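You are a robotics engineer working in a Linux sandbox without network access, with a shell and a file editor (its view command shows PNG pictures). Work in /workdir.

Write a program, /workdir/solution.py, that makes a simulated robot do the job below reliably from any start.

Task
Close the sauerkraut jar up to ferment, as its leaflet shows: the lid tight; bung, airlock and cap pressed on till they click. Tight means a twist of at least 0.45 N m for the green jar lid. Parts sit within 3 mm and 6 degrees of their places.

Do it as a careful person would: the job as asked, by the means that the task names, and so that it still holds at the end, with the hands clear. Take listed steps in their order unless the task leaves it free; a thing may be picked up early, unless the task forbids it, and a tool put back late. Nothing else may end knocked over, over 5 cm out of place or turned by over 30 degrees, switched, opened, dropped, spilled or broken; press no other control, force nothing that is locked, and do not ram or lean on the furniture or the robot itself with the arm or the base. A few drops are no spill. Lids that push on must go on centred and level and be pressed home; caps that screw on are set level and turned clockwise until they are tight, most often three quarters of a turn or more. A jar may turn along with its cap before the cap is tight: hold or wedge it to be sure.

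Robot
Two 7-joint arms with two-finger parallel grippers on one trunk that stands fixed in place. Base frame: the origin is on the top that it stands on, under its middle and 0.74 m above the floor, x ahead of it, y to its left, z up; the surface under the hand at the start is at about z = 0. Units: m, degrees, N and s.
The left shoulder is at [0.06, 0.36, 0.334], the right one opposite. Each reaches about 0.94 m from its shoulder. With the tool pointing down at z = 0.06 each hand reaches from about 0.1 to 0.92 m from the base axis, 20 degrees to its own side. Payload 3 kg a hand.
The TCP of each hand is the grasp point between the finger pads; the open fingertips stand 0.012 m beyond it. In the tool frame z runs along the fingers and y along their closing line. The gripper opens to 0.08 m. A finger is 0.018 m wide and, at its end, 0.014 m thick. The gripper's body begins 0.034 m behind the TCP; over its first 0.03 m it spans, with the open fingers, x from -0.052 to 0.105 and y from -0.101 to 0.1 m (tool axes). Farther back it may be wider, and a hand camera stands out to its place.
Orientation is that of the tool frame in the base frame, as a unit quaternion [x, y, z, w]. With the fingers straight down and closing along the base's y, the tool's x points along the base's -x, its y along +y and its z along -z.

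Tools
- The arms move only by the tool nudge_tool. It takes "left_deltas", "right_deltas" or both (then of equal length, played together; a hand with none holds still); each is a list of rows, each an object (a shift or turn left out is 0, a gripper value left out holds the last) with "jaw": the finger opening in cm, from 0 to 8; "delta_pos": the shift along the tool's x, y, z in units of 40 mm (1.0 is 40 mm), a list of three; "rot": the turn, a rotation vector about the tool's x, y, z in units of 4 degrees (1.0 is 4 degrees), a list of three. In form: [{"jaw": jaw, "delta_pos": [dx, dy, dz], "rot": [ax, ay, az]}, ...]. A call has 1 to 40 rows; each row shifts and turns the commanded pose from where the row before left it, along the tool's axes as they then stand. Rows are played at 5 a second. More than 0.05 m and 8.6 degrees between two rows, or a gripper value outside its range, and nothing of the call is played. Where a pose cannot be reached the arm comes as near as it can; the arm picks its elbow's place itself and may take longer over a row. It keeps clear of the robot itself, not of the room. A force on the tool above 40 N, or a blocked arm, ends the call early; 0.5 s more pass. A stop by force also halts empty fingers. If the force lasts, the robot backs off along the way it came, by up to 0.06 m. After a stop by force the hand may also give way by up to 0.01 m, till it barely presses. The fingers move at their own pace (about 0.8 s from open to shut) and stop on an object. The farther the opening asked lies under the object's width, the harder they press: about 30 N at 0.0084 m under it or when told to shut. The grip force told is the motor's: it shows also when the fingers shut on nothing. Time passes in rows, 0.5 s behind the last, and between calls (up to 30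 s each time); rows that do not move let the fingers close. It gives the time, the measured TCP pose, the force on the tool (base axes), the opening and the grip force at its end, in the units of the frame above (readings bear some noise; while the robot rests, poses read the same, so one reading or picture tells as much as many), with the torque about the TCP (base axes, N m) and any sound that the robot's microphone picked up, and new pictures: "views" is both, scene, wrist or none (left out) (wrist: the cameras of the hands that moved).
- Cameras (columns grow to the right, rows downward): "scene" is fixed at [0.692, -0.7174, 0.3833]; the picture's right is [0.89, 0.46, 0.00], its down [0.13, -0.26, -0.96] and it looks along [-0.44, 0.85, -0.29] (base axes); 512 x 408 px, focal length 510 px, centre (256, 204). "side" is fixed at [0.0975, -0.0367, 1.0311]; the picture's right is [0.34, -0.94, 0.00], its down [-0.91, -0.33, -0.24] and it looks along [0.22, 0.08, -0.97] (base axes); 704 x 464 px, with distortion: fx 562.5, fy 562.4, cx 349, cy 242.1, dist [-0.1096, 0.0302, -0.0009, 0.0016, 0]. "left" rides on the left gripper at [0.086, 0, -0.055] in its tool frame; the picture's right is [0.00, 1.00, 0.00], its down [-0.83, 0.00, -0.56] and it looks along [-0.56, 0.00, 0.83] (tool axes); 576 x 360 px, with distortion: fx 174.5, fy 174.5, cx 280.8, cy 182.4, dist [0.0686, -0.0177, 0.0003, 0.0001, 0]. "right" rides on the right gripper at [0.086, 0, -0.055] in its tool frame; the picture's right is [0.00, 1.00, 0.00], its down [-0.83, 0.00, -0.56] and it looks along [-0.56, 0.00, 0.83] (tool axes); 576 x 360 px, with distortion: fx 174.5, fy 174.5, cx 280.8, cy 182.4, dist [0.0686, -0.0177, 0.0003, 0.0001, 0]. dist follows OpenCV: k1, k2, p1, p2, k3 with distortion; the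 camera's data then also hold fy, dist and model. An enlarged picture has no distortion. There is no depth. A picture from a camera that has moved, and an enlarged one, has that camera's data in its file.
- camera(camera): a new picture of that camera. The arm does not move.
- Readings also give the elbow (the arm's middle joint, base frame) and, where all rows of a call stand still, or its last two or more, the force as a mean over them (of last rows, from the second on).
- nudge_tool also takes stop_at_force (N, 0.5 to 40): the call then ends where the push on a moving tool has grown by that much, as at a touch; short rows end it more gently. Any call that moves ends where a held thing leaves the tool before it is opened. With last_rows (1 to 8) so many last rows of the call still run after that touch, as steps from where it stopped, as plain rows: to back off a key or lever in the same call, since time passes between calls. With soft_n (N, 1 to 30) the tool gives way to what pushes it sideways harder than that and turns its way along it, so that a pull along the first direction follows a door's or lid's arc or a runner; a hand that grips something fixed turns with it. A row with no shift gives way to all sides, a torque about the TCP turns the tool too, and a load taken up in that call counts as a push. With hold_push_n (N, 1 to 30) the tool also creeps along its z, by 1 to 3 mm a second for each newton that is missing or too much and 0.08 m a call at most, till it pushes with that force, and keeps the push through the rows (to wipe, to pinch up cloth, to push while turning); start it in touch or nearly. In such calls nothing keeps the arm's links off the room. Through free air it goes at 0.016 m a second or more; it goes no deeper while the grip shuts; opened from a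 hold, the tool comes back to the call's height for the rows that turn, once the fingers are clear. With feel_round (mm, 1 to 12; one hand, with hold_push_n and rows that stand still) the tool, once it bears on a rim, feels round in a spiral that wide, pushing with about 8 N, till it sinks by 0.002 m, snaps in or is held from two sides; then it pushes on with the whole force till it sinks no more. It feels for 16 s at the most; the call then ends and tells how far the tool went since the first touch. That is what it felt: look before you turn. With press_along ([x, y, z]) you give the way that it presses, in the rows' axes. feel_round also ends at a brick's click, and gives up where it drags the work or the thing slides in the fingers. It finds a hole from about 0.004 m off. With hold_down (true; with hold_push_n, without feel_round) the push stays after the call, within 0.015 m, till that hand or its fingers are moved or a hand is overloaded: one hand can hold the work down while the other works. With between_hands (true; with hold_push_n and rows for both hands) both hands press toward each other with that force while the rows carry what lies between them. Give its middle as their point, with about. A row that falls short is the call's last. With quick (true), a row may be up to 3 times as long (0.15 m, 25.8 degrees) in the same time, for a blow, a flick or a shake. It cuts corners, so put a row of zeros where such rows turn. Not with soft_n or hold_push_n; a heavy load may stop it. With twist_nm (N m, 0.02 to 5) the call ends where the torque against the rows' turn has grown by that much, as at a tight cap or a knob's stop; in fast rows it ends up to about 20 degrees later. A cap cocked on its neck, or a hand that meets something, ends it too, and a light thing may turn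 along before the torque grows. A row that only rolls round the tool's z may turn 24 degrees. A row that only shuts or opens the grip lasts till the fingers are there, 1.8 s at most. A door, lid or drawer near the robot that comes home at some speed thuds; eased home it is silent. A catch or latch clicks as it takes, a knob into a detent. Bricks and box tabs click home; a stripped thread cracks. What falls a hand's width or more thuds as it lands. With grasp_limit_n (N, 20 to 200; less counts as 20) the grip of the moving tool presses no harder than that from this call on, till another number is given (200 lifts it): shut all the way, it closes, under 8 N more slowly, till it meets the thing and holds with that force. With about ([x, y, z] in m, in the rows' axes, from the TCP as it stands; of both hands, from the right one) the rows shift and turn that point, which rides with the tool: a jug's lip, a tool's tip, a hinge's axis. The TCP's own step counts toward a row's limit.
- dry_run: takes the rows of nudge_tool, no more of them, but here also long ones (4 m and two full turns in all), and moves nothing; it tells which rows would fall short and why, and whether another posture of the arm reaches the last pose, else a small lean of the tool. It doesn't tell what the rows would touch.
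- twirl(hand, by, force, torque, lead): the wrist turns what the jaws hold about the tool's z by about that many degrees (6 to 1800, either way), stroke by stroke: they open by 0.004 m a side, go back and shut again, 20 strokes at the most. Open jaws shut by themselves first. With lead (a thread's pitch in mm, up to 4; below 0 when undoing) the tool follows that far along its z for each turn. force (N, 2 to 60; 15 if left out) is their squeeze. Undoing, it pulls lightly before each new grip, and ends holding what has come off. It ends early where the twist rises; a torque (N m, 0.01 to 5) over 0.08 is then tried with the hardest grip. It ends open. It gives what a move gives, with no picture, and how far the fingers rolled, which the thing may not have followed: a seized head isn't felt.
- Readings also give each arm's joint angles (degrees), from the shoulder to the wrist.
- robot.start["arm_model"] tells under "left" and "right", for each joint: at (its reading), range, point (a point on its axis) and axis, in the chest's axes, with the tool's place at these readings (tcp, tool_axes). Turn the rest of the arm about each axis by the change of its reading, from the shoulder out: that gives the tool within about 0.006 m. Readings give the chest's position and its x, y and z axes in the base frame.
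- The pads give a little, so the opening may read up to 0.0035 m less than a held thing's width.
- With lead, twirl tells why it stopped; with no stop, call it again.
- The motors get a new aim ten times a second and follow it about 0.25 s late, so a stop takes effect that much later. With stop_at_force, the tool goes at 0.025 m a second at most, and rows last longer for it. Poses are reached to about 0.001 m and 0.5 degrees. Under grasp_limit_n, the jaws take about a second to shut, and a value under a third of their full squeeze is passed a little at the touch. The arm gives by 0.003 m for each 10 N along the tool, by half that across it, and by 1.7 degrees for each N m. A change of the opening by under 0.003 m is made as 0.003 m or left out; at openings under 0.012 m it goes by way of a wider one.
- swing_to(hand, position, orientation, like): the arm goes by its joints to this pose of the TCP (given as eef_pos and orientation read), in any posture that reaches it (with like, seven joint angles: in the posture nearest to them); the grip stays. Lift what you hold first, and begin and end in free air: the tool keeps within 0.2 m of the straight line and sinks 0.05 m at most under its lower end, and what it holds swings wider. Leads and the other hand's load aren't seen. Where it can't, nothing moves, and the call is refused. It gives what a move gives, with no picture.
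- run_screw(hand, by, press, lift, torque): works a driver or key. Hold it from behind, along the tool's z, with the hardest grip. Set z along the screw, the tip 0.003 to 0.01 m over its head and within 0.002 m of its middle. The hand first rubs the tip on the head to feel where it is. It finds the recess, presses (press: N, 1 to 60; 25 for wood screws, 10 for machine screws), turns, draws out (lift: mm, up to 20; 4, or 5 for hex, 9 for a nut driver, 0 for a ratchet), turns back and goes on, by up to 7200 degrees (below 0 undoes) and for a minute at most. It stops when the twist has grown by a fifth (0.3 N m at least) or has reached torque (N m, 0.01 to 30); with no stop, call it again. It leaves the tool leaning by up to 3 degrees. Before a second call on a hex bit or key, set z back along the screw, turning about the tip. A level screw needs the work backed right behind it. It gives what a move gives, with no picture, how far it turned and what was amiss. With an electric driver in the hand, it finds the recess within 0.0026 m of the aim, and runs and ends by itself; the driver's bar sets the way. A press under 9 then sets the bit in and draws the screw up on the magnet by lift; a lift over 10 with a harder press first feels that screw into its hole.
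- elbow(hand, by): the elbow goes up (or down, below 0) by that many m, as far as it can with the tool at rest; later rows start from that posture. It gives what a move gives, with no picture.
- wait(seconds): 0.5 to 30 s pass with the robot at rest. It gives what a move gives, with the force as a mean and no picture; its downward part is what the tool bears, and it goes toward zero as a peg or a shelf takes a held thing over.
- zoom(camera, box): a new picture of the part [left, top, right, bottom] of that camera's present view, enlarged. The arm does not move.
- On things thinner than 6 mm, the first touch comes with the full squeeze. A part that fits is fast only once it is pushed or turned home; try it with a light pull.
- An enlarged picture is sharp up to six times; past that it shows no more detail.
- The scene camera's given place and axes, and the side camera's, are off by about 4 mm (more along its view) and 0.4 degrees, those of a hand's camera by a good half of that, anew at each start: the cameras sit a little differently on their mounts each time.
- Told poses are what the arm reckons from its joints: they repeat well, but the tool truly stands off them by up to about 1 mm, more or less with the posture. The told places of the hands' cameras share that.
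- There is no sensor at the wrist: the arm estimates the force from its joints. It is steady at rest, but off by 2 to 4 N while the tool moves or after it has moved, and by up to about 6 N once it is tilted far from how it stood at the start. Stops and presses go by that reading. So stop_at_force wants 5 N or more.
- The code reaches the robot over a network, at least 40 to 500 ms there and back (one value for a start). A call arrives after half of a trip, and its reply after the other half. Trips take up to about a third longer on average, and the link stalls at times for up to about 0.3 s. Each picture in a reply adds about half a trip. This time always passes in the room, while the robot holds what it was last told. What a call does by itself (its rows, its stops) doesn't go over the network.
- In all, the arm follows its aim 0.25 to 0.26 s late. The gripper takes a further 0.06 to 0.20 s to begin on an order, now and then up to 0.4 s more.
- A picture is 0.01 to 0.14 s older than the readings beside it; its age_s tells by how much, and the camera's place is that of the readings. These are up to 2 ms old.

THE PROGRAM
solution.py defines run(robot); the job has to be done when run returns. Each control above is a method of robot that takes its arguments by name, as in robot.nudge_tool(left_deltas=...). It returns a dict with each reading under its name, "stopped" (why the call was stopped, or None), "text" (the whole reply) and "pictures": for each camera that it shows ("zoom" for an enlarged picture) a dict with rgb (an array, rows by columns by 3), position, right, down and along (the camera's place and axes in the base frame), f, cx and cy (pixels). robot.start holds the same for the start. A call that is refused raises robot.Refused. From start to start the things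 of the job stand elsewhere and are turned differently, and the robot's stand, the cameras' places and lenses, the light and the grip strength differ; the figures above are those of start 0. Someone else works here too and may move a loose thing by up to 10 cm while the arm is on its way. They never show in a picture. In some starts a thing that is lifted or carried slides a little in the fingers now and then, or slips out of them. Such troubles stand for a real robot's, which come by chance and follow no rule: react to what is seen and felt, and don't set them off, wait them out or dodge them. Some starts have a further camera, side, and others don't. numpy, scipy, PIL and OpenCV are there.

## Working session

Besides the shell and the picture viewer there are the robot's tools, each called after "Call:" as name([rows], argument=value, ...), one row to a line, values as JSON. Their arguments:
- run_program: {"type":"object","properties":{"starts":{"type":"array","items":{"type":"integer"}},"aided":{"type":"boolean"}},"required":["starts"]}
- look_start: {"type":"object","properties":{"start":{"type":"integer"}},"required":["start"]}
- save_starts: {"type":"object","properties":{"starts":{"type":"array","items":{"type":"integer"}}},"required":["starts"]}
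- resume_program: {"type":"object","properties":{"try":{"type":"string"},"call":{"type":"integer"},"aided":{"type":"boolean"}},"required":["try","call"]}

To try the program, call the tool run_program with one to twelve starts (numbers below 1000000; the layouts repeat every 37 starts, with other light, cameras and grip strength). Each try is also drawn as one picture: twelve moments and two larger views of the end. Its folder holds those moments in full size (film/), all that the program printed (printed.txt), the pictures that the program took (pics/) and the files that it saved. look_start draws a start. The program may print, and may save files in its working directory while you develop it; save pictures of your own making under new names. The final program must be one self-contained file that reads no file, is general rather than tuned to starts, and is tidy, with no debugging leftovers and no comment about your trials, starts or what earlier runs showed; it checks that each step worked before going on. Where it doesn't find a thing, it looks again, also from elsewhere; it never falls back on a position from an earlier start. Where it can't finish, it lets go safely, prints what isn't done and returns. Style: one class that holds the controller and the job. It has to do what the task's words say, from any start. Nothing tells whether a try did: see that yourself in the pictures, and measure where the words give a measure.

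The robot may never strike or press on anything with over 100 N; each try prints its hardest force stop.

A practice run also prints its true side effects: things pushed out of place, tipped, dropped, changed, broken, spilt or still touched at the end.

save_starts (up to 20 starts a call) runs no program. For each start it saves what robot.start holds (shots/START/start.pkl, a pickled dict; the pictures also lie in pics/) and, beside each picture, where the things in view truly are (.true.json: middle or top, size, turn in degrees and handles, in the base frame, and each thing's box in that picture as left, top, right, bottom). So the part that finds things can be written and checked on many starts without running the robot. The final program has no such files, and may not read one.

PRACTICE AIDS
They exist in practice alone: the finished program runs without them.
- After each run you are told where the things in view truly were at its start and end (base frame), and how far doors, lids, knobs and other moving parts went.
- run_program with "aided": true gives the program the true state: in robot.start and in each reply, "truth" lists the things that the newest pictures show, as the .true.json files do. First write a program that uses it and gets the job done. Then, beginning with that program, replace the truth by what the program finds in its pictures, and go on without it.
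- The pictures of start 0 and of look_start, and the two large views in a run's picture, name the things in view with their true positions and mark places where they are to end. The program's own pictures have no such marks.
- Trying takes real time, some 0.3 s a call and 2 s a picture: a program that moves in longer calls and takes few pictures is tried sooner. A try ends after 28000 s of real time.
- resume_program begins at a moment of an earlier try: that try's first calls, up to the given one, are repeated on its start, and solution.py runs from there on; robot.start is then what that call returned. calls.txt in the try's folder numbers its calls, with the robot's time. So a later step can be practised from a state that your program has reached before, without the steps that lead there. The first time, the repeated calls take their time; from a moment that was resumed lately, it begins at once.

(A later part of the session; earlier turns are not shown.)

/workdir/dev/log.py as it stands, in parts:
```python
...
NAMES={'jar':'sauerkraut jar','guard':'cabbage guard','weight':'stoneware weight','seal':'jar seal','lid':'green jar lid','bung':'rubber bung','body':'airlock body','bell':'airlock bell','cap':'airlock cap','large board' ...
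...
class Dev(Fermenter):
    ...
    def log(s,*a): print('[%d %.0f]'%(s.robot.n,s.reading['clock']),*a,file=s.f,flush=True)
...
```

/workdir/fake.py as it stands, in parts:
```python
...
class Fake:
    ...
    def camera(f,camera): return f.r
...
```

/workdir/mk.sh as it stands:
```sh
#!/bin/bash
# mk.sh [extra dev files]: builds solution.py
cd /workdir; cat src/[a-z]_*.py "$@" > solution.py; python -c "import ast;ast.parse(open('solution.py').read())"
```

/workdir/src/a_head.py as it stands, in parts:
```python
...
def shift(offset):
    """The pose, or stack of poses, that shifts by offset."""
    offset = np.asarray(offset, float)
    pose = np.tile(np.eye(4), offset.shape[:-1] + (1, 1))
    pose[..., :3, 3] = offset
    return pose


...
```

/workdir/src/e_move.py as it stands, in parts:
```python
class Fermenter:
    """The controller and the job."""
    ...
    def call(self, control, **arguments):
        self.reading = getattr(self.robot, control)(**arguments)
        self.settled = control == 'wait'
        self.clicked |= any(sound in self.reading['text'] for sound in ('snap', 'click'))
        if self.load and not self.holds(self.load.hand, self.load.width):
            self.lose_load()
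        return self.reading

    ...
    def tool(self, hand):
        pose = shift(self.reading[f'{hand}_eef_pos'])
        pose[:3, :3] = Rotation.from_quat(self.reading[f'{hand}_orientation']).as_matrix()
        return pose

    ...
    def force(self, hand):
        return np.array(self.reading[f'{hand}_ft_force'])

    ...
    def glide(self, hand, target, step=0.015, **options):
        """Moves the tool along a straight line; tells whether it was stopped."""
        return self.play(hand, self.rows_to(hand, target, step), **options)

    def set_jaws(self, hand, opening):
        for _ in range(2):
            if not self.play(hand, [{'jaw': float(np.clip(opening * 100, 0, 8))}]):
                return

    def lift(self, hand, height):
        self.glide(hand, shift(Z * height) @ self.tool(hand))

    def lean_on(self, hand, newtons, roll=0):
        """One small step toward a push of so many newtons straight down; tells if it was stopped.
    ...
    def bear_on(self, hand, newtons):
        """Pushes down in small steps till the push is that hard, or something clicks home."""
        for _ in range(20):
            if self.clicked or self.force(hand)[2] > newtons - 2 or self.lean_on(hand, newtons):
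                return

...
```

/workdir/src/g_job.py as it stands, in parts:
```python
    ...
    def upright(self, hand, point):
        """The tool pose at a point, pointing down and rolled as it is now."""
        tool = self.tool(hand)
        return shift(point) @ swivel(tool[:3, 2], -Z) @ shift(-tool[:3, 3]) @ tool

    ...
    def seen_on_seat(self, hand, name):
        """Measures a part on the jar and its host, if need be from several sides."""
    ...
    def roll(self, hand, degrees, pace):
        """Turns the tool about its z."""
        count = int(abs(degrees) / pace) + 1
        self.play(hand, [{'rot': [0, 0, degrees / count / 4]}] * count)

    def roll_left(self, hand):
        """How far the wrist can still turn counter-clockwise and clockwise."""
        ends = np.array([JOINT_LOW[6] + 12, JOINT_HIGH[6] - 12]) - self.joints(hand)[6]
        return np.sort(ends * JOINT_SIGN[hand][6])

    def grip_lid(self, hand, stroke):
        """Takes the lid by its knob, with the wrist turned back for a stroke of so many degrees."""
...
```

View /workdir/start0/pics/000_scene.png

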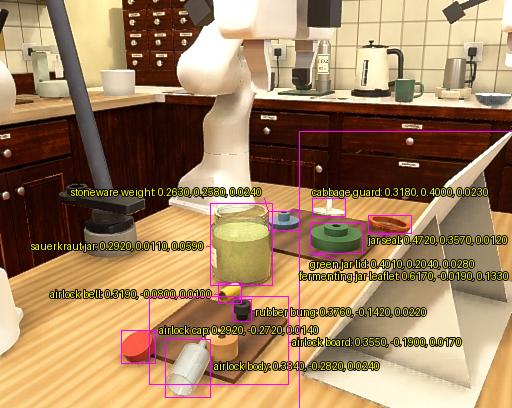

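```bash
cd /workdir; for d in $(ls runs | awk -F_ '$1>=40'); do if grep -q "PEEK\|passed its limit" runs/$d/log.txt 2>/dev/null; then echo "== $d"; grep "PEEK\|passed its limit\|\* [a-z ]*stroke\|\* exp\|\* mode" runs/$d/log.txt | cut -c1-170 | head -24; fi; done | head -190; cat mkres.py mksnap.py; cat /tmp/m.txt
```

```text
== 042_start0
[237 324]    nudge_tool left {} stopped in row 2 (left hand): the force on the tool passed its limit a [] F [-2.   3.4  2.6] T [-0.17, -0.12, -0.14] at [295.2   6.2 142.5
== 046_start1
[209 280]    nudge_tool left {} stopped in row 2 (left hand): the force on the tool passed its limit a [] F [-0.6 -0.9  0.1] T [0.48, 0.03, 0.08] at [285.1  53.1 139.2]
[211 283]    nudge_tool left {} stopped in row 3 (left hand): the force on the tool passed its limit a [] F [ 2.9 -1.5 -0.3] T [0.07, 0.01, 0.08] at [286.   51.1 139.1]
[217 289]    nudge_tool left {} stopped in row 2 (left hand): the force on the tool passed its limit a [] F [-3.9  3.6  9.2] T [0.65, -0.86, 0.04] at [285.8  50.  139.1]
[222 295]    nudge_tool left {} stopped in row 2 (left hand): the force on the tool passed its limit a [] F [1.4 1.  0. ] T [0.33, -0.21, 0.04] at [285.8  49.1 139.2]
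[224 297]    nudge_tool left {} stopped in row 3 (left hand): the force on the tool passed its limit a [] F [-1.5 -1.8  0.4] T [0.29, -0.19, 0.18] at [286.1  48.  139.2]
[229 303]    nudge_tool left {} stopped in row 2 (left hand): the force on the tool passed its limit a [] F [ 0.5 -2.9 -0.3] T [0.28, 0.11, 0.02] at [287.1  47.1 139.1]
[233 307]    nudge_tool left {} stopped in row 3 (left hand): the force on the tool passed its limit a [] F [ 4.  -2.1  5.9] T [-0.2, 0.15, 0.13] at [287.2  45.6 139.2]
[238 313]    nudge_tool left {} stopped in row 2 (left hand): the force on the tool passed its limit a [] F [-2.8  0.   3.5] T [0.3, -0.26, -0.03] at [288.3  45.  139.2]
[240 315]    nudge_tool left {} stopped in row 3 (left hand): the force on the tool passed its limit a [] F [-0.4 -1.7  0.3] T [0.02, -0.35, -0.09] at [288.6  43.5 139.2]
[245 321]    nudge_tool left {} stopped in row 2 (left hand): the force on the tool passed its limit a [] F [ 3.9 -1.3  6.2] T [0.6, 0.1, -0.14] at [288.9  42.2 139.1]
[249 325]    nudge_tool left {} stopped in row 2 (left hand): the force on the tool passed its limit a [] F [ 3.3 -4.3 -1.5] T [-0.05, -0.1, 0.06] at [290.1  42.3 139.3]
[253 330]    nudge_tool left {} stopped in row 2 (left hand): the force on the tool passed its limit a [] F [-1.   0.   8.1] T [0.5, -0.44, 0.07] at [290.3  41.5 139.2]
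[255 332]    nudge_tool left {} stopped in row 3 (left hand): the force on the tool passed its limit a [] F [ 0.1 -3.1 -1. ] T [0.4, -0.19, 0.03] at [290.6  40.6 139.2]
[259 337]    nudge_tool left {} stopped in row 2 (left hand): the force on the tool passed its limit a [] F [-3.5  1.1  4.5] T [0.29, -0.34, -0.04] at [291.9  39.4 139.1]
[261 339]    nudge_tool left {} stopped in row 3 (left hand): the force on the tool passed its limit a [] F [-2.5  2.   5.6] T [0.21, -0.35, -0.09] at [291.8  38.6 139.2]
[266 345]    nudge_tool left {} stopped in row 2 (left hand): the force on the tool passed its limit a [] F [ 2.5 -3.3 -0.1] T [0.39, -0.14, -0.15] at [292.5  37.9 139.2]
[271 351]    nudge_tool left {} stopped in row 2 (left hand): the force on the tool passed its limit a [] F [-3.7  0.9  4.1] T [0.87, -0.44, 0.12] at [292.8  37.1 139.2]
[275 356]    nudge_tool left {} stopped in row 2 (left hand): the force on the tool passed its limit a [] F [-4.5 -1.2 10.1] T [0.51, -0.33, 0.2] at [293.6  35.1 139.3]
[278 359]    nudge_tool left {} stopped in row 2 (left hand): the force on the tool passed its limit a [] F [-0.2 -4.7 -0.5] T [0.39, -0.3, 0.07] at [294.5  33.8 139. ]
[281 362]    nudge_tool left {} stopped in row 2 (left hand): the force on the tool passed its limit a [] F [-1.   2.   3.7] T [0.36, 0.47, -0.18] at [295.4  32.1 139. ]
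[283 365]    nudge_tool left {} stopped in row 3 (left hand): the force on the tool passed its limit a [] F [-2.3  1.   3.9] T [0.42, -0.27, -0.23] at [296.6  30.6 138.9]
[287 370]    nudge_tool left {} stopped in row 2 (left hand): the force on the tool passed its limit a [] F [ 1.2 -1.6 -1.5] T [0.17, -0.17, -0.03] at [298.2  30.1 139.1]
[289 372]    nudge_tool left {} stopped in row 3 (left hand): the force on the tool passed its limit a [] F [2.  0.1 0.8] T [0.39, 0.21, -0.08] at [298.9  28.6 139.1]
[293 377]    nudge_tool left {} stopped in row 2 (left hand): the force on the tool passed its limit a [] F [-1.2  2.6  2.7] T [0.4, 0.72, 0.04] at [300.6  28.1 139.1]
== 046_start3
[198 261]    nudge_tool left {} stopped in row 2 (left hand): the force on the tool passed its limit a [] F [-2.   0.2  1.9] T [0.21, -0.2, 0.12] at [411.  -14.6 139.6]
== 046_start4
[285 396]    nudge_tool right {} stopped in row 1 (right hand): the force on the tool passed its limit  [] F [-0.2  1.4 -2.3] T [-0.21, -0.02, -0.12] at [ 262.8 -331.    
== 047_start1
[204 273]    nudge_tool left {} stopped in row 1 (left hand): the force on the tool passed its limit a [] F [ 1.2 -1.5  0. ] T [0.32, 0.34, 0.13] at [285.3  52.3 139.3]
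== 049_start1
[214 280]    nudge_tool left {} stopped in row 1 (left hand): the force on the tool passed its limit a [] F [-0.2 -1.   0.2] T [0.29, -0.12, 0.09] at [285.   50.7 142.2]
== 050_start1
[215 285]    nudge_tool left {} stopped in row 2 (left hand): the force on the tool passed its limit a [] F [ 0.4 -1.4  1.1] T [0.3, -0.17, 0.2] at [284.9  53.9 139.1]
== 052_start1
[222 311]    nudge_tool left {} stopped in row 2 (left hand): the force on the tool passed its limit a [] F [1.3 1.6 3.6] T [0.47, 0.41, 0.0] at [284.9  52.3 139.2]
== 052_start2
[284 399]    swing_to right {'hand': 'right'} stopped (right hand): the force on the tool passed its limit at 41 N ( [] F [ 0.2 -1.7  1. ] T [0.23, 0.08, 0.18] at [296.5 
[284 399] * TROUBLE Trouble('stopped (right hand): the force on the tool passed its limit at 41 N (the readings are from after the stop); the commanded pose is now the me
== 054_start2
[175 246] * PEEK v2 [ 1.5 -0.4] 0.88 0.98 [1. 0.]
[194 275] * PEEK v5 [ 2.  -0.1] 0.83 0.98 [2. 0.]
[213 305] * PEEK v8 [2.4 0.5] 0.97 0.97 [2. 1.]
[232 326] * PEEK v11 [2.3 0.6] 0.84 0.94 [2. 1.]
[267 364] * PEEK v14 [2.3 0.5] 0.92 0.98 [2. 1.]
== 055_start2
[175 246] * PEEK v2 [ 1.5 -0.4] 0.84 0.98 [1. 0.]
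[205 279] * PEEK v5 [ 1.5 -0.3] 0.86 0.98 [1. 0.]
[224 303] * PEEK v8 [ 2.  -0.1] 0.82 0.93 [2. 0.]
[254 336] * PEEK v11 [ 1.8 -0.3] 0.81 0.96 [2. 0.]
[280 365] * PEEK v14 [ 1.9 -0.2] 0.79 0.93 [2. 0.]
[311 398] * PEEK v17 [ 1.9 -0.2] 0.86 0.90 [ 2. -1.]
[355 447]    nudge_tool left {} stopped in row 2 (left hand): the force on the tool passed its limit a [] F [ 1.2 -0.8 -0.1] T [0.01, 0.42, 0.06] at [249.7  63.6 139.5]
[399 490] * PEEK v22 [ 1.8 -0.3] 0.73 0.98 [ 1. -1.]
== 056_start11
[184 264] * PEEK v52 [-0.4 -0. ] 0.89 0.99 [-1.  0.]
[262 352] * PEEK v57 [0.1 0.1] 0.94 0.98 [0. 0.]
== 056_start13
[182 268] * PEEK v50 [-0.1 -0.4] 0.81 0.98 [ 0. -1.]
[268 373] * PEEK v55 [ 0.  -0.4] 0.79 0.99 [0. 0.]
== 056_start21
[160 289] * PEEK v48 [-0.8  0.6] 0.86 0.99 [-1.  0.]
[239 409] * PEEK v53 [0.1 0.6] 0.92 0.98 [0. 0.]
[259 490]    nudge_tool right {'stop_at_force': 6} stopped in row 31 (right hand): the force on the tool passed its limit [] F [-1.1 -1.7 -2.3] T [0.31, -0.06, -0.1] at [
== 056_start31
[170 215] * PEEK v49 [-0.6  0.2] 0.93 0.98 [0. 0.]
[201 248]    nudge_tool left {} stopped in row 2 (left hand): the force on the tool passed its limit a [] F [ 0.4  0.7 -1.3] T [0.17, 0.04, -0.12] at [296.9 104.  156.3]
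[262 320] * PEEK v71 [-1.2  1.3] 0.57 0.93 [-1.  8.]
[312 372] * PEEK v74 [ 0.7 -1.1] 0.58 0.97 [0. 8.]
== 058_start31
[201 248]    nudge_tool left {} stopped in row 2 (left hand): the force on the tool passed its limit a [] F [ 0.4  0.7 -1.3] T [0.17, 0.04, -0.12] at [296.9 103.8 156.1]
== 059_start31
[284 341] stopped in row 2 (left hand): the force on the tool passed its limit at 112 N (the readings are from after the stop); the commanded pose is now the measured one
# mkres.py SNAPGLOB 'body of MAIN' : builds a resume program
import sys,glob,pickle,base64,zlib,os,numpy as np
f=glob.glob(sys.argv[1])[0]; d=pickle.load(open(f,'rb')); d.pop('reading')
d['lens']={h:d['lens'][h] for h in ('left','right')}
for h in d['lens']: d['lens'][h]['rgb']=d['lens'][h]['rgb'].shape
n=int(os.path.basename(f)[1:4])
open('dev/_res.py','w').write('''import base64,zlib
BLOB=%r
def run(robot):
    robot.start.setdefault('pictures',{})
    s=Dev(robot); s.__dict__.update(pickle.loads(zlib.decompress(base64.b64decode(BLOB))))
    for h in s.lens: s.lens[h]['rgb']=np.zeros(s.lens[h]['rgb'],np.uint8)
    s.robot.n=%d; s.settled=False
    try: MAIN(s)
    except Exception as e:
        s.log(traceback.format_exc()[-500:]); s.snap('fail'); print('FAILED',repr(e))
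    final(s)
def MAIN(s):
'''%(base64.b64encode(zlib.compress(pickle.dumps(d))),n)+''.join('    '+l+'\n' for l in sys.argv[2].split('\n')))
os.system('./mk.sh dev/log.py dev/_res.py'); print('resume',f.split('/')[1],n)
# mksnap.py RUN vN CALL : makes a snapshot from the state of a view
import sys,glob,pickle
run='runs/'+sys.argv[1]; d=pickle.load(open(sorted(glob.glob(run+'/s*_add_*.pkl'))[0],'rb')); v=pickle.load(open(run+'/v%03d.pkl'%int(sys.argv[2]),'rb'))
d.update(v['state'])
if v.get('result') is not None and v['name'] in d['poses']: d['poses'][v['name']]=v['result']
pickle.dump(d,open(run+'/s%03d_x.pkl'%int(sys.argv[3]),'wb'))
import re
hand='left'
def tr():
    T=s.robot.truth; return [np.int32(np.round(np.array(T[NAMES[k]]['centre'])*1000)).tolist()+[T[NAMES[k]]['yaw']] for k in ('jar','guard','lid')]
def step(newtons,roll,rows=2,**o):
    force, tool = s.force(hand), s.tool(hand)
    inward = unit((SHOULDER[hand] - tool[:3, 3]) * [1, 1, 0])
    depth = np.clip((newtons - force[2]) * 0.00015, -0.003, 0.0025)
    st = depth * (0.2 * inward - Z) + force * [0.00006, 0.00006, 0] - PITCH * roll / 360 * Z
    row = {'delta_pos': (st @ tool[:3, :3] / 0.04/rows).tolist(), 'rot': [0, 0, roll / 4/rows]}
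    return Fermenter.call(s,'nudge_tool',left_deltas=[row]*rows,**o)
for push,n in ((12,40),(4,40),(20,40)):
    out=[]; way=1
    for i in range(n):
        j=s.joints(hand)[6]
        way=-1 if j<-130 else 1 if j>30 else way
        r=step(push,16*way,stop_at_force=6)
        out.append('%s%d/%d'%('!' if r['stopped'] else '',s.force(hand)[2],np.hypot(*s.force(hand)[:2])))
        if r['stopped']: s.log(r['stopped'])
    s.log('* push',push,*out,tr())
```

```bash
cd /workdir; for r in 057_start31 058_start31; do echo == $r; cut -c1-420 runs/$r/log.txt | grep -v "MOVED" | head -24; done; ./lg 046_start1 240 | grep -v " v[0-9]" | sed -n '/=== add lid/,/=== add bung/p' | head -24
```

```text
== 057_start31
[196 244] * [  47.3  -13.7    0.4  167.7    0.3   26.  -115.7] [-222.7   81.3] [286.2 111.8 144.6] [ 1.   2.1 13.2] [0.09, 0.31, 0.06] 0.0476 28.8 [[286, 112, 59], [285, 112, 97], [286, 112, 128]]
[197 244] * [  49.6  -13.7   -2.3  167.7   -1.1   25.9 -130.6] [-237.6   66.4] [286.2 111.8 144.4] [-1.7 -1.7 12.4] [0.11, 0.17, 0.04] 0.0476 28.8 [[286, 112, 59], [285, 112, 97], [286, 112, 127]]
[198 246] * [  51.9  -13.6   -5.   167.7   -2.6   25.9 -145.4] [-252.4   51.6] [286.2 111.7 144.2] [ 0.8  1.5 11.8] [0.17, 0.26, 0.12] 0.0476 28.5 [[286, 112, 59], [285, 112, 97], [286, 112, 127]]
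[199 246] * [  54.2  -13.7   -7.7  167.7   -4.1   25.8 -160.4] [-267.4   36.6] [286.4 111.8 144. ] [-1.  -1.9 10.3] [0.05, 0.15, 0.16] 0.0476 28.8 [[286, 112, 59], [285, 112, 97], [286, 112, 127]]
[200 247] * [  56.6  -13.7  -10.4  167.7   -5.5   25.8 -175.3] [-282.3   21.7] [286.4 111.7 143.8] [ 2.2  2.3 11.3] [-0.06, 0.24, 0.07] 0.0476 28.8 [[286, 112, 59], [285, 112, 97], [286, 112, 127]]
[201 248] * [  58.9  -13.8  -13.2  167.7   -7.1   25.8 -190.5] [-297.5    6.5] [286.3 111.7 143.5] [-1.2 -1.1 11.6] [-0.11, 0.33, -0.06] 0.0476 29.2 [[286, 112, 59], [285, 112, 97], [286, 112, 127]]
[202 249] * [  61.3  -13.9  -16.   167.7   -8.5   25.8 -205.6] [-312.6   -8.6] [286.2 111.8 143.5] [-0.6 -0.7 12.3] [0.09, 0.13, 0.08] 0.0476 28.8 [[286, 112, 59], [286, 112, 97], [286, 112, 126]]
[203 249] FINAL guard [ 0  0 97] t0 weight [-1 -1 98] t0 seal [  1   0 117] t0 lid [  0   0 126] t0 bung [  34 -212   22] t0 body [ 23 -71  18] t90 bell [ 116 -323   10] t89 cap [  75 -136   13] t19
== 058_start31
[200 247] * [  56.6  -13.7  -10.4  167.7   -5.5   25.8 -175.5] [286.2 111.7 143.8] [-0.7 -2.3 10.9] [0.03, 0.24, 0.09] 0.0476 28.8 [[286, 112, 59, -82.0], [286, 112, 97, -101.0], [286, 112, 127, 44.0], [309, 41, 18, -114.0]]
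[201 247] !! GUARD [3. 8.]
[201 248]    nudge_tool left {} stopped in row 2 (left hand): the force on the tool passed its limit a [] F [ 0.4  0.7 -1.3] T [0.17, 0.04, -0.12] at [296.9 103.8 156.1]
[201 248] * [  56.7  -15.1  -11.3  167.6   -7.7   23.7 -181.9] [296.9 103.8 156.1] [ 0.4  0.7 -1.3] [0.17, 0.04, -0.12] 0.028 0.8 [[314, 83, 60, -154.0], [317, 91, 99, -145.0], [314, 81, 128, -28.0], [86, 55, 18, -77.0]]
[202 248] !! GUARD [-1.  8.]
[202 250] * [  56.6  -15.2  -11.   167.6   -8.    24.  -181.3] [295.7 104.7 155.7] [-3.3  3.8  0.8] [0.05, -0.1, -0.14] 0.0 22.6 [[315, 78, 59, -151.0], [314, 86, 98, -143.0], [315, 78, 127, -25.0], [5, 118, 18, 142.0]]
[203 250] FINAL guard [-1  8 98] t0 weight [ 0  8 98] t0 lid [  0   0 127] t0 bung [   5 -180   22] t0 body [-310   40   18] t90 bell [  88 -290   10] t89 cap [  46 -102   13] t18
[128 176] === add lid
[131 180] take lid left tcp [ 0.  -0.  34.4] tilt 0 open 0.0592 [  16.6   -7.4    4.7  168.7    1.1   18.9 -110. ]
[139 193] held 0.0464 37.2
[143 196]   in hand moved [0.6 0.1 0.1] [ 0.1  0.2 -0. ]
[147 202]     left {'stop_at_force': 6} stopped in row 10  F F [ 1.3 -0.4 -0.4] T [0.25, 0.04, -0.19] at [283.8  53.7 147. ]
[147 202] * let go [0.4 7.5 0.2]
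[154 208] * off seat lid True [0.1 7.  0.5]
[155 208] * grip lid 530 jar 57 rel 155
[167 228] * off seat lid True [0.2 3.2 1.1]
[168 228] * grip lid 260 jar 57 rel 65
[180 250] * off seat lid True [ 0.2 -0.6  1.1]
[181 250] * grip lid 0 jar 50 rel 318
[209 280]     left {} stopped in row 2  hand): the force on the tool passed its limit a F [-0.6 -0.9  0.1] T [0.48, 0.03, 0.08] at [285.1  53.1 139.2]
[211 283]     left {} stopped in row 3  hand): the force on the tool passed its limit a F [ 2.9 -1.5 -0.3] T [0.07, 0.01, 0.08] at [286.   51.1 139.1]
[217 289]     left {} stopped in row 2  hand): the force on the tool passed its limit a F [-3.9  3.6  9.2] T [0.65, -0.86, 0.04] at [285.8  50.  139.1]
[222 295]     left {} stopped in row 2  hand): the force on the tool passed its limit a F [1.4 1.  0. ] T [0.33, -0.21, 0.04] at [285.8  49.1 139.2]
[224 297]     left {} stopped in row 3  hand): the force on the tool passed its limit a F [-1.5 -1.8  0.4] T [0.29, -0.19, 0.18] at [286.1  48.  139.2]
[229 303]     left {} stopped in row 2  hand): the force on the tool passed its limit a F [ 0.5 -2.9 -0.3] T [0.28, 0.11, 0.02] at [287.1  47.1 139.1]
[233 307]     left {} stopped in row 3  hand): the force on the tool passed its limit a F [ 4.  -2.1  5.9] T [-0.2, 0.15, 0.13] at [287.2  45.6 139.2]
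[238 313]     left {} stopped in row 2  hand): the force on the tool passed its limit a F [-2.8  0.   3.5] T [0.3, -0.26, -0.03] at [288.3  45.  139.2]
[240 315]     left {} stopped in row 3  hand): the force on the tool passed its limit a F [-0.4 -1.7  0.3] T [0.02, -0.35, -0.09] at [288.6  43.5 139.2]
[245 321]     left {} stopped in row 2  hand): the force on the tool passed its limit a F [ 3.9 -1.3  6.2] T [0.6, 0.1, -0.14] at [288.9  42.2 139.1]
[249 325]     left {} stopped in row 2  hand): the force on the tool passed its limit a F [ 3.3 -4.3 -1.5] T [-0.05, -0.1, 0.06] at [290.1  42.3 139.3]
[253 330]     left {} stopped in row 2  hand): the force on the tool passed its limit a F [-1.   0.   8.1] T [0.5, -0.44, 0.07] at [290.3  41.5 139.2]
```

```bash
cd /workdir; for r in 042_start0 046_start3 047_start1 049_start1 050_start1 052_start1 055_start2; do echo == $r; grep -B3 -A3 "passed its limit" runs/$r/log.txt | grep -v " v[0-9]" | cut -c1-330 | head -8; grep -i "hardest" runs/$r/printed.txt; grep -n "knob = \|0.0355\|0.0345" runs/$r/solution.py | head -2; done
```

```text
== 042_start0
[216 301] (1, -1, 0) -68/51 T-0.2 F-8,12,26 | -70/52 T-0.1 F-7,13,27 | -70/50 T-0.2 F-2,10,23 | -70/48 T0.2 F-1,7,15 | -71/47 T0.2 F1,3,12 [296.4   7.6 143.6]
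[226 312] (1, 1, 0) -71/53 T-0.3 F-3,4,24 | -71/52 T-0.2 F-5,6,27 | -71/50 T-0.1 F-5,7,27 | -71/48 T0.2 F-6,6,26 | -71/47 T0.3 F-5,4,25 | -72/46 T0.6 F-2,1,21 | -74/46 T0.5 F0,0,21 [297.2   7.  143. ]
[234 321] (-1, -1, 0) -73/51 T-0.1 F6,6,21 | -73/49 T-0.1 F6,4,18 | -74/48 T0.1 F6,-1,16 | -75/47 T0.0 F3,0,17 | -75/46 T0.4 F0,-1,18 | -79/47 T-0.1 F-1,-5,12 [293.6   5.3 142.3]
[237 324]    nudge_tool left {} stopped in row 2 (left hand): the force on the tool passed its limit a [] F [-2.   3.4  2.6] T [-0.17, -0.12, -0.14] at [295.2   6.2 142.5]
[242 329] (0, 0, 0) -76/51 T-0.1 F-3,4,6 | -77/50 T-0.2 F0,1,0 | -77/48 T-0.1 F0,0,1 | -78/47 T-0.2 F0,1,1 | -80/47 T0.1 F-1,0,2 [295.    6.2 142.3]
[246 333] FINAL guard [ 2 -3 98] t0 weight [ 3 -3 99] t0 lid [  0   0 124] t0 bung [  81 -147   22] t0 body [  89 -287   24] t101 bell [ 24 -85  10] t89 cap [  -3 -277   14] t21
1215:        knob = self.poses['lid'][:3, 3] + 0.0355 * Z
1423:    knob = s.poses['lid'][:3, 3] + 0.039 * Z
== 046_start3
[176 236] * off seat lid True [ 0.1 -0.7  0.2]
[177 236] * grip lid 0 jar 154 rel 352
[198 261]    nudge_tool left {} stopped in row 2 (left hand): the force on the tool passed its limit a [] F [-2.   0.2  1.9] T [0.21, -0.2, 0.12] at [411.  -14.6 139.6]
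[225 286] * TWIST True 31 0/31 12/1 11/25 -7/27 0/28 6/28 -1/29 4/29 13/28 4/28 5/28 15/28 38/29 46/29 48/29 62/29 62/29 44/29 68/28 54/28 50/28 68/29 z 139.1 jar 139 rel 15
1300:        knob = self.poses['lid'][:3, 3] + 0.0355 * Z
== 047_start1
[201 271]   roll cmd 6.4 lag 0.19 F [-4.8  3.5 19.4] T [0.65, -0.56, 0.07] [-0.2 -1.2 -0.1] 
[202 271]   roll cmd 7.2 lag 0.22 F [-5.2  2.4 18.5] T [0.35, -0.43, 0.04] [ 0.3 -1.3  0.1] 
[203 272]   roll cmd 8.0 lag 0.25 F [-7.   7.  29.4] T [0.67, -0.56, -0.06] [ 0.6 -1.2  0.1] 
[204 273]    nudge_tool left {} stopped in row 1 (left hand): the force on the tool passed its limit a [] F [ 1.2 -1.5  0. ] T [0.32, 0.34, 0.13] at [285.3  52.3 139.3]
[204 273]   roll cmd 8.8 lag -0.08 F [ 1.2 -1.5  0. ] T [0.32, 0.34, 0.13] [ 0.3 -1.6  0.1] STOP
[205 273] jar 33 rel 341
[206 273] FINAL guard [ 0  0 97] t0 weight [ 1  0 98] t0 seal [  0   0 117] t0 lid [  0   0 124] t0 bung [ 109 -283   13] t0 body [  76 -169   27] t90 bell [ -21 -151   27] t0 cap [ -64 -257   13] t19
1300:        knob = self.poses['lid'][:3, 3] + 0.0355 * Z
== 049_start1
[211 278]    12.0 lag 0.25 [ 1.8 -2.6 15.3] [-0.12, 0.69, 0.42] [ 0.7 -1.7 -1.9] 
[212 278] jar 29 rel 339
[213 280] push 27 12.0 lag -0.00 [-8.   3.8 35. ] [0.31, -0.54, -0.37] [ 0.8 -2.1 -2.2] 
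[214 280]    nudge_tool left {} stopped in row 1 (left hand): the force on the tool passed its limit a [] F [-0.2 -1.   0.2] T [0.29, -0.12, 0.09] at [285.   50.7 142.2]
[214 280]    12.8 lag 0.80 [-0.2 -1.   0.2] [0.29, -0.12, 0.09] [ 0.6 -2.1 -2.3] STOP
[215 280] jar 29 rel 339
[216 280] FINAL weight [ 0 -1 98] t0 lid [  0   0 124] t0 bung [ 109 -282   13] t0 body [  76 -168   27] t90 bell [ -21 -150   27] t0 cap [ -64 -256   13] t19
1300:        knob = self.poses['lid'][:3, 3] + 0.0355 * Z
== 050_start1
[212 282]    10.4 lag 1.11 [-2.6  1.3 29.4] [0.41, 0.08, 0.78] [ 0.   0.3 -0.7] [ 0.1 -0.2] 
[213 282]    11.2 lag 0.93 [-1.7 -0.4 24.9] [0.32, -0.01, 0.55] [-0.2  0.3 -0.7] [ 0.1 -0.2] 
[214 284]    12.0 lag 1.04 [-1.6  1.1 28.2] [0.29, 0.01, 0.72] [-0.2  0.2 -0.7] [ 0.1 -0.3] 
[215 285]    nudge_tool left {} stopped in row 2 (left hand): the force on the tool passed its limit a [] F [ 0.4 -1.4  1.1] T [0.3, -0.17, 0.2] at [284.9  53.9 139.1]
[215 285]    12.8 lag 1.33 [ 0.4 -1.4  1.1] [0.3, -0.17, 0.2] [ 0.   0.3 -0.7] [0.3 0. ] STOP
[216 285] jar 45 rel 341
[217 285] FINAL weight [ 0 -1 98] t0 lid [  0   0 123] t0 bung [ 109 -285   13] t0 body [  76 -171   27] t90 bell [ -21 -153   27] t0 cap [ -64 -259   13] t19
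1300:        knob = self.poses['lid'][:3, 3] + 0.0355 * Z
== 052_start1
[197 284] * off seat lid True [ 0.1 -0.4  1.1]
[198 284] * grip lid 8 jar 48 rel 313
[222 311]    nudge_tool left {} stopped in row 2 (left hand): the force on the tool passed its limit a [] F [1.3 1.6 3.6] T [0.47, 0.41, 0.0] at [284.9  52.3 139.2]
[223 311] * TWIST False 12 8/26/1 13/26/2 12/27/2 9/22/1 0/26/0 -1/27/2 7/22/1 4/25/1 13/28/2 17/17/3 5/25/1 0/25/1 z 139.2 jar 47 rel 330
1331:        knob = self.poses['lid'][:3, 3] + 0.0355 * Z
== 055_start2
[307 393] * off seat lid True [ 0.2 -0.5  0.2]
[314 402] * grip lid 0 jar 71 rel 145
[355 447]    nudge_tool left {} stopped in row 2 (left hand): the force on the tool passed its limit a [] F [ 1.2 -0.8 -0.1] T [0.01, 0.42, 0.06] at [249.7  63.6 139.5]
[356 447] * TWIST False 30 3/25/0 12/24/0 -1/24/0 -5/32/3 3/29/1 -10/17/3 5/26/1 -2/24/1 -4/32/4 10/19/2 8/17/5 0/23/3 z 139.5 jar 71 rel 191
1363:        knob = self.poses['lid'][:3, 3] + 0.0355 * Z
```

```bash
cd /workdir; ./lg 056_start21 200 | sed -n '/=== add lid/,/=== add bung/p' | head -40; ./lg 056_start13 200 | sed -n '/=== add lid/,/=== add bung/p' | head -40; ls runs/056_start21/s*.pkl runs/056_start13/s*.pkl; cat mk.sh sm lg
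```

```text
[130 238] === add lid
[133 242] v42 inspect lid OK sup 0.92 fill 0.75 at [443.2 172.7  27.7] tilt 0.0 err [ 0.2 -0.3 -0.3] 0 0.8s
[133 242] take lid left tcp [-0.   0.  34.4] tilt 0 open 0.0592 [ 21.    5.3   4.9 151.5  -1.2  23.2 -80. ]
[136 248] v43 take lid OK sup 0.89 fill 0.70 at [443.2 172.4  27.6] tilt 0.1 err [ 0.2 -0.6 -0.4] 0 0.1s
[141 260] held 0.0468 35.2
[145 266] v44 check_load lid OK sup 0.93 fill 0.60 at [324.7  -2.5 170.4] tilt 0.3 err [-0.3 -0.5  0.4] 0 0.3s
[145 266]   in hand moved [-0.6  0.1  0.5] [ 0.   0.2 -0. ]
[146 266] v45 check_host jar OK sup 0.83 fill 0.60 at [323.6  -2.7  59.6] tilt 0.3 err [-0.4 -0.7  0.6] 0 0.1s
[149 274] * let go [0.8 9.9 0.2]
[155 282] v46 check_host jar OK sup 0.78 fill 0.60 at [323.4  -2.3  59.8] tilt 0.4 err [-0.6 -0.3  0.8] 0 0.1s
[156 282] v47 seen_on_seat lid OK sup 0.88 fill 0.60 at [323.8  -2.3 131.1] tilt 0.1 err [-0.2 -0.3  0.1] 0 0.2s
[156 282] * off seat lid True [0.1 6.8 0.4]
[160 289] * PEEK v48 [-0.8  0.6] 0.86 0.99 [-1.  0.]
[163 294] * grip lid 540 jar 117 rel 212
[190 335] * run down False 237 21/12/0 20/11/2 9/10/2 25/11/2 -4/11/1 7/11/2 17/11/1 26/10/3 20/9/2 19/13/1 17/13/2 17/10/3 16/16/4 15/11/1 19/13/1 0/11/1 13/11/1 35/12/0 25/13/0
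[196 344] v49 check_host jar OK sup 0.93 fill 0.60 at [323.9  -2.4  59.9] tilt 0.1 err [-0.1 -0.4  0.9] 0 0.1s
[197 344] v50 seen_on_seat lid OK sup 0.92 fill 0.60 at [323.8  -2.6 127. ] tilt 0.2 err [-0.2 -0.6  0. ] 0 0.2s
[197 344] * off seat lid True [0.2 2.6 0.3]
[198 344] * grip lid 237 jar 117 rel 156
[222 385] * run down True 0 14/12/0 12/11/0 20/15/2 19/8/1 16/15/3 23/14/2 15/12/3 6/17/1 9/15/6 16/7/3 19/14/4 19/10/1 34/12/1 4/12/2 -5/13/1
[228 392] * TWIST True 5 15/14/0 47/14/1 45/23/4 66/22/4 75/19/2 z 140.0 jar 115 rel 36
[234 402] v51 check_host jar OK sup 0.81 fill 0.60 at [322.1  -2.5  60.2] tilt 0.3 err [-0.9 -0.5  1.2] 0 0.1s
[235 402] v52 seen_on_seat lid OK sup 0.90 fill 0.60 at [322.3  -2.6 123.7] tilt 0.2 err [-0.7 -0.6 -0.3] 0 0.2s
[235 402] * off seat lid True [ 0.2 -1.   0.2]
[239 409] * PEEK v53 [0.1 0.6] 0.92 0.98 [0. 0.]
[241 413] now guard [ 0  0 97] t0 weight [-1  0 98] t0 lid [  0   0 124] t0
[241 413] === add bung
[152 228] === add lid
[155 230] v44 inspect lid OK sup 0.95 fill 0.75 at [350.3 164.4  27.7] tilt 0.2 err [-0.7  0.4 -0.3] 0 0.9s
[155 230] take lid left tcp [ 0.  -0.  34.4] tilt 0 open 0.0592 [ 33.1  -4.5   0.9 165.1   0.2  19.6 -32. ]
[158 235] v45 take lid OK sup 0.91 fill 0.73 at [350.7 164.   27.6] tilt 0.2 err [-0.3 -0.  -0.4] 0 0.1s
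[163 245] held 0.0473 42.2
[167 249] v46 check_load lid OK sup 0.91 fill 0.60 at [323.5   6.2 170.8] tilt 0.6 err [-0.5  0.2 -0.2] 0 0.3s
[167 249]   in hand moved [-0.1 -0.4 -0. ] [0.2 0.2 0. ]
[168 249] v47 check_host jar OK sup 0.89 fill 0.60 at [323.7   6.9  59.8] tilt 0.2 err [-0.3 -0.1  0.8] 0 0.1s
[171 255] * let go [0.5 9.7 0.1]
[177 262] v48 check_host jar OK sup 0.94 fill 0.60 at [323.5   5.1  60.4] tilt 0.3 err [-0.5  0.1  1.4] 0 0.1s
[178 262] v49 seen_on_seat lid OK sup 0.88 fill 0.60 at [323.7   5.  131.1] tilt 0.3 err [-0.3 -0.   0.1] 0 0.1s
[178 262] * off seat lid True [0.2 6.3 0.2]
[182 268] * PEEK v50 [-0.1 -0.4] 0.81 0.98 [ 0. -1.]
[185 272] * grip lid 540 jar -73 rel 146
[214 308] * run down False 236 -12/13/0 3/13/0 14/11/2 21/10/2 19/14/4 1/11/2 1/12/1 7/10/1 -5/12/0 0/9/0 -18/12/3 11/13/2 10/14/0 29/11/0 13/10/3 15/11/0 8/11/0 1/11/2 1/13/2
[220 315] v51 check_host jar OK sup 0.94 fill 0.60 at [325.    5.5  60.2] tilt 0.1 err [1.  0.5 1.2] 0 0.1s
[221 315] v52 seen_on_seat lid OK sup 0.91 fill 0.60 at [324.7   5.4 127. ] tilt 0.3 err [ 0.7  0.4 -0. ] 0 0.2s
[221 315] * off seat lid True [0.2 2.3 0.3]
[222 315] * grip lid 236 jar -73 rel 91
[246 349] * run down True 0 15/10/1 21/10/2 9/14/1 7/13/1 -2/9/2 -7/14/1 -2/14/0 0/11/2 24/15/2 20/12/1 5/10/0 9/11/0 21/12/0 -4/13/1 -19/16/2
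[257 360] * TWIST True 10 -26/15/3 -8/10/1 -9/13/2 2/15/2 24/11/1 33/20/3 47/23/1 72/28/3 57/23/1 61/28/4 z 139.1 jar -74 rel 332
[263 367] v53 check_host jar OK sup 0.92 fill 0.60 at [322.3   8.2  60.4] tilt 0.1 err [0.3 1.2 1.4] 0 0.1s
[264 367] v54 seen_on_seat lid OK sup 0.91 fill 0.60 at [322.3   8.1 123.6] tilt 0.2 err [0.3 1.1 0.6] 0 0.1s
[264 367] * off seat lid True [ 0.  -1.3  0.2]
[268 373] * PEEK v55 [ 0.  -0.4] 0.79 0.99 [0. 0.]
[270 376] now guard [ 0  0 97] t0 weight [ 1  0 98] t0 lid [  0   0 123] t0
[270 376] === add bung
runs/056_start13/s032_add_guard.pkl
runs/056_start13/s037_take_guard.pkl
runs/056_start13/s062_add_weight.pkl
runs/056_start13/s067_take_weight.pkl
runs/056_start13/s111_add_seal.pkl
runs/056_start13/s114_take_seal.pkl
runs/056_start13/s152_add_lid.pkl
runs/056_start13/s155_take_lid.pkl
runs/056_start13/s270_add_bung.pkl
runs/056_start13/s276_take_bung.pkl
runs/056_start13/s337_add_bung.pkl
runs/056_start13/s361_add_bung.pkl
runs/056_start13/s404_add_bung.pkl
runs/056_start13/s412_take_bung.pkl
runs/056_start13/s456_add_body.pkl
runs/056_start13/s459_take_body.pkl
runs/056_start13/s473_add_body.pkl
runs/056_start13/s497_add_bell.pkl
runs/056_start13/s500_take_bell.pkl
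runs/056_start13/s523_add_cap.pkl
runs/056_start13/s527_take_cap.pkl
runs/056_start21/s032_add_guard.pkl
runs/056_start21/s037_take_guard.pkl
runs/056_start21/s060_add_weight.pkl
runs/056_start21/s063_take_weight.pkl
runs/056_start21/s089_add_seal.pkl
runs/056_start21/s094_take_seal.pkl
runs/056_start21/s130_add_lid.pkl
runs/056_start21/s133_take_lid.pkl
runs/056_start21/s241_add_bung.pkl
runs/056_start21/s247_take_bung.pkl
runs/056_start21/s265_take_bung.pkl
runs/056_start21/s278_add_bung.pkl
runs/056_start21/s303_add_body.pkl
runs/056_start21/s309_take_body.pkl
runs/056_start21/s348_add_bell.pkl
runs/056_start21/s351_take_bell.pkl
runs/056_start21/s374_add_cap.pkl
runs/056_start21/s378_take_cap.pkl
runs/056_start21/s391_add_cap.pkl
#!/bin/bash
# mk.sh [extra dev files]: builds solution.py
cd /workdir; cat src/[a-z]_*.py "$@" > solution.py; python -c "import ast;ast.parse(open('solution.py').read())"
#!/bin/bash
# sm RUN : short summary of each start of a run
for d in /workdir/runs/$1_*; do echo "## $(basename $d)"; grep -E "TROUBLE|refused|MOVED|PEEK|TWIST|FINAL|LAY|centred|passed its limit|left the|Error|run down False" $d/log.txt | sed 's/nudge_tool//' | cut -c1-${2:-210}; done
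#!/bin/bash
# lg [run prefix] : prints a log compactly
d=$(ls -d /workdir/runs/${1:-}* | tail -1); [ -d /workdir/runs/$1 ] && d=/workdir/runs/$1; echo $d; grep -v ' search ' $d/log.txt | sed 's/nudge_tool//; s/.press_along[^]]*]//; s/ hand): the force on the tool changed.*mu[ch ]* / F /; s/(left\|(right//; s/ \[\] / /' | cut -c1-${2:-250}
```

```bash
cd /workdir; python mksnap.py 056_start13 50 182; cat > /tmp/m.txt <<'EOF'
import re
hand='left'
def tr():
    T=s.robot.truth; return [np.int32(np.round(np.array(T[NAMES[k]]['centre'])*1000)).tolist()+[T[NAMES[k]]['yaw']] for k in ('jar','guard','lid')]
s.call=lambda c,**a: Fermenter.call(s,c,**a)
def test(tag,push,roll,n):
    s.bear_on(hand,push); out=[]; F=[]
    for i in range(n):
        st=s.lean_on(hand,push,roll*(1 if i%20<12 else -1))
        f=s.force(hand)
        if st:
            out.append('!'+re.findall(r'at (\d+) N',s.reading['stopped']+' at 0 N')[0]); s.bear_on(hand,push)
        else: out.append('%d/%d'%(f[2],np.hypot(*f[:2]))); F.append(f[2])
    s.log('*',tag,push,roll,'sd %.1f'%np.std(F),*out,'z %.1f'%(s.tool(hand)[2,3]*1000),tr())
s.robot.camera(camera='scene')
back,ahead=s.roll_left(hand); s.roll(hand,(back+ahead-200)/2,20)
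top=s.poses['lid'][:3,3]+(0.0219+0.012)*Z
s.set_jaws(hand,0.066)
s.glide(hand,s.upright(hand,top+0.02*Z)); s.glide(hand,s.upright(hand,top+0.002*Z),0.004,stop_at_force=7); s.glide(hand,s.upright(hand,top-0.002*Z),0.001)
s.log(tr())
test('tips',28,0,30); test('tips',28,8,60); test('tips',4,8,20)
s.glide(hand,shift(Z*0.012)@s.tool(hand),0.003); s.lift(hand,0.04); s.set_jaws(hand,0.08); s.seen_on_seat(hand,'lid')
s.grip_lid(hand,200)
test('grip',28,0,30); test('grip',28,8,60); test('grip',4,8,20)
EOF
python mkres.py 'runs/056_start13/s182_x.pkl' "$(cat /tmp/m.txt)"
```

```text
resume 056_start13 182
```

Call:
resume_program(try="056_start13", call=182, aided=true)

```text
start 13: the program ran to its end; ended at 566 s after 259 calls; force stops 0; side effects: kraut lid is still touched; picture: runs/060_start13/film.png
truly, at the start (base frame, m): sauerkraut jar middle [0.324, 0.007, 0.059], turned -73.0 degrees; cabbage guard middle [0.254, 0.306, 0.027], turned 98.0 degrees; stoneware weight middle [0.245, 0.188, 0.024], turned -90.0 degrees; jar seal middle [0.419, 0.308, 0.015], turned -158.0 degrees; airlock bell middle [0.396, -0.284, 0.018], turned -19.0 degrees; green jar lid middle [0.351, 0.164, 0.028], turned 170.0 degrees; rubber bung middle [0.262, -0.125, 0.011], turned 47.0 degrees; airlock body middle [0.485, -0.084, 0.018], turned -127.0 degrees; airlock cap middle [0.291, -0.184, 0.016], turned -137.0 degrees; fermenting jar leaflet middle [0.613, 0.012, 0.133], turned -86.0 degrees; airlock board middle [0.355, -0.19, 0.017], turned -90.0 degrees; jar parts board middle [0.335, 0.233, 0.005], turned -93.0 degrees
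truly, at the end (base frame, m): sauerkraut jar middle [0.325, 0.007, 0.059], turned -72.0 degrees; cabbage guard middle [0.325, 0.007, 0.097], turned 87.0 degrees; stoneware weight middle [0.325, 0.006, 0.098], turned 102.0 degrees; jar seal middle [0.325, 0.007, 0.117], turned 153.0 degrees; airlock bell middle [0.396, -0.284, 0.018], turned -19.0 degrees; green jar lid middle [0.325, 0.007, 0.128], turned -109.0 degrees; rubber bung middle [0.262, -0.125, 0.011], turned 47.0 degrees; airlock body middle [0.485, -0.084, 0.018], turned -127.0 degrees; airlock cap middle [0.291, -0.184, 0.016], turned -137.0 degrees; airlock board middle [0.355, -0.19, 0.017], turned -90.0 degrees; jar parts board middle [0.335, 0.233, 0.005], turned -93.0 degrees; fermenting jar leaflet middle [0.613, 0.012, 0.133], turned -86.0 degrees
```

```bash
cd /workdir; grep -v " v[0-9]" runs/060_start13/log.txt | cut -c1-700
```

```text
[188 274] [[325, 6, 59, -72.0], [325, 6, 97, 86.0], [325, 6, 131, 145.0]]
[226 318] * tips 28 0 sd 1.3 26/1 26/1 26/1 26/1 29/0 29/0 29/0 26/1 26/1 27/1 29/0 29/0 29/0 26/1 27/1 26/1 29/0 29/0 29/0 26/1 27/1 26/1 29/0 29/0 29/0 26/1 26/1 27/1 29/1 29/0 z 146.9 [[325, 6, 59, -72.0], [325, 6, 97, 86.0], [325, 6, 131, 145.0]]
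[286 387] * tips 28 8 sd 1.3 28/3 28/3 29/4 28/1 28/4 28/4 25/3 29/4 28/3 26/3 29/3 27/3 29/3 27/2 28/2 24/1 26/3 26/2 30/4 27/4 26/3 30/1 27/1 29/0 28/3 26/3 28/4 27/3 28/2 28/3 29/3 28/2 28/3 28/1 26/1 29/1 29/1 25/2 28/2 24/2 28/1 28/1 28/2 27/1 27/3 28/2 28/2 29/2 27/1 28/2 27/3 26/4 27/4 28/0 28/2 28/2 28/1 29/1 28/1 28/1 z 145.7 [[325, 6, 59, -72.0], [325, 6, 97, 86.0], [325, 6, 130, 48.0]]
[306 410] * tips 4 8 sd 4.3 21/3 13/1 10/2 9/1 7/2 6/2 3/1 4/1 4/2 5/1 5/2 6/2 3/0 6/1 2/1 3/1 3/2 6/1 2/1 3/1 z 145.3 [[325, 6, 59, -72.0], [325, 6, 97, 86.0], [325, 6, 129, 16.0]]
[313 417] * off seat lid True [0.2 4.7 0.4]
[314 417] * grip lid 540 jar -72 rel 272
[360 474] * grip 28 0 sd 0.1 28/0 28/0 28/0 28/0 28/0 28/0 28/0 28/0 28/0 28/0 28/0 28/0 28/0 28/0 28/0 28/0 28/0 28/0 28/0 28/0 28/0 28/0 28/0 28/0 28/0 28/0 28/0 28/0 28/0 28/0 z 145.1 [[325, 6, 59, -72.0], [325, 6, 97, 86.0], [325, 7, 129, 18.0]]
[420 543] * grip 28 8 sd 1.5 27/0 30/3 28/1 25/1 28/1 28/1 26/1 30/1 28/1 27/0 28/1 28/1 28/2 27/3 25/2 25/3 29/2 29/3 25/1 26/3 28/2 27/3 28/1 29/2 29/2 31/2 27/1 28/1 28/1 28/1 27/1 27/2 28/1 28/2 27/2 27/1 26/0 27/1 26/2 26/1 27/4 29/2 28/2 26/2 29/3 29/1 28/1 28/0 29/2 28/1 29/2 29/2 26/0 29/3 24/3 28/1 27/1 27/1 26/1 25/1 z 143.7 [[325, 6, 59, -72.0], [325, 6, 97, 86.0], [325, 6, 128, -78.0]]
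[440 566] * grip 4 8 sd 4.3 21/2 11/3 10/1 7/3 8/0 7/0 1/3 4/3 4/1 5/1 4/0 3/0 3/1 3/2 2/3 6/0 3/2 2/2 6/1 2/0 z 143.5 [[325, 7, 59, -72.0], [325, 7, 97, 87.0], [325, 7, 128, -109.0]]
[441 566] FINAL guard [ 0  0 97] t0 weight [ 0 -1 98] t0 seal [  0   0 117] t0 lid [  0   0 128] t0 bung [ -63 -132   11] t68 body [160 -91  18] t90 bell [  71 -291   18] t0 cap [ -34 -191   16] t0
```

```bash
cd /workdir; python mksnap.py 056_start31 49 172; cat > /tmp/m.txt <<'EOF'
import re
hand='left'
def tr():
    T=s.robot.truth; return [np.int32(np.round(np.array(T[NAMES[k]]['centre'])*1000)).tolist()+[T[NAMES[k]]['yaw']] for k in ('jar','guard','lid')]
s.call=lambda c,**a: Fermenter.call(s,c,**a)
def test(tag,push,roll,n,fw=12):
    s.bear_on(hand,push); out=[]; F=[]
    for i in range(n):
        st=s.lean_on(hand,push,roll*(1 if i%20<fw else -1))
        f=s.force(hand)
        if st:
            out.append('!'+re.findall(r'at (\d+) N',s.reading['stopped']+' at 0 N')[0]); s.bear_on(hand,push)
        else: out.append('%d/%d'%(f[2],np.hypot(*f[:2]))); F.append(f[2])
    s.log('*',tag,push,roll,'sd %.1f'%np.std(F),*out,'z %.1f'%(s.tool(hand)[2,3]*1000),tr())
def tips(stroke):
    for _ in range(2): back,ahead=s.roll_left(hand); s.roll(hand,max(back,(back+ahead-stroke)/2),20)
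    top=s.poses['lid'][:3,3]+(0.0219+0.012)*Z
    s.set_jaws(hand,0.066)
    s.glide(hand,s.upright(hand,top+0.02*Z)); s.glide(hand,s.upright(hand,top+0.002*Z),0.004,stop_at_force=7); s.glide(hand,s.upright(hand,top-0.002*Z),0.001)
def off():
    s.glide(hand,shift(Z*s.force(hand)[2]*0.00025)@s.tool(hand),0.003); s.set_jaws(hand,0.08); s.lift(hand,0.05); s.seen_on_seat(hand,'lid')
s.robot.camera(camera='scene')
tips(280); test('tips',28,14,18,20); off()
tips(200); test('tips',28,14,120,10); off()
s.grip_lid(hand,200); test('grip',28,14,120,10); off()
EOF
python mkres.py 'runs/056_start31/s172_x.pkl' "$(cat /tmp/m.txt)"
```

```text
resume 056_start31 172
```

Call:
resume_program(try="056_start31", call=172, aided=true)

```text
start 31: the program ran to its end; ended at 539 s after 326 calls; force stops 1, the hardest at 213 N; side effects: none; picture: runs/061_start31/film.png
truly, at the start (base frame, m): sauerkraut jar middle [0.286, 0.112, 0.059], turned -82.0 degrees; cabbage guard middle [0.238, 0.432, 0.027], turned -64.0 degrees; stoneware weight middle [0.27, 0.324, 0.024], turned -81.0 degrees; jar seal middle [0.362, 0.462, 0.015], turned -97.0 degrees; airlock bell middle [0.402, -0.211, 0.01], turned -147.0 degrees; green jar lid middle [0.397, 0.302, 0.028], turned 7.0 degrees; rubber bung middle [0.32, -0.1, 0.022], turned -121.0 degrees; airlock body middle [0.309, 0.041, 0.018], turned -114.0 degrees; airlock cap middle [0.361, -0.024, 0.013], turned 134.0 degrees; fermenting jar leaflet middle [0.578, 0.079, 0.133], turned -89.0 degrees; jar parts board middle [0.306, 0.344, 0.005], turned -84.0 degrees; airlock board middle [0.32, -0.109, 0.017], turned -96.0 degrees
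truly, at the end (base frame, m): sauerkraut jar middle [0.286, 0.111, 0.059], turned -82.0 degrees; cabbage guard middle [0.286, 0.11, 0.097], turned -101.0 degrees; stoneware weight middle [0.285, 0.11, 0.098], turned -113.0 degrees; jar seal middle [0.286, 0.111, 0.117], turned 144.0 degrees; airlock bell middle [0.402, -0.211, 0.01], turned -147.0 degrees; green jar lid middle [0.286, 0.111, 0.128], turned 108.0 degrees; rubber bung middle [0.32, -0.1, 0.022], turned -121.0 degrees; airlock body middle [0.309, 0.04, 0.018], turned -114.0 degrees; airlock cap middle [0.361, -0.024, 0.013], turned 134.0 degrees; airlock board middle [0.32, -0.109, 0.017], turned -96.0 degrees; jar parts board middle [0.306, 0.344, 0.005], turned -84.0 degrees; fermenting jar leaflet middle [0.578, 0.079, 0.133], turned -89.0 degrees
```

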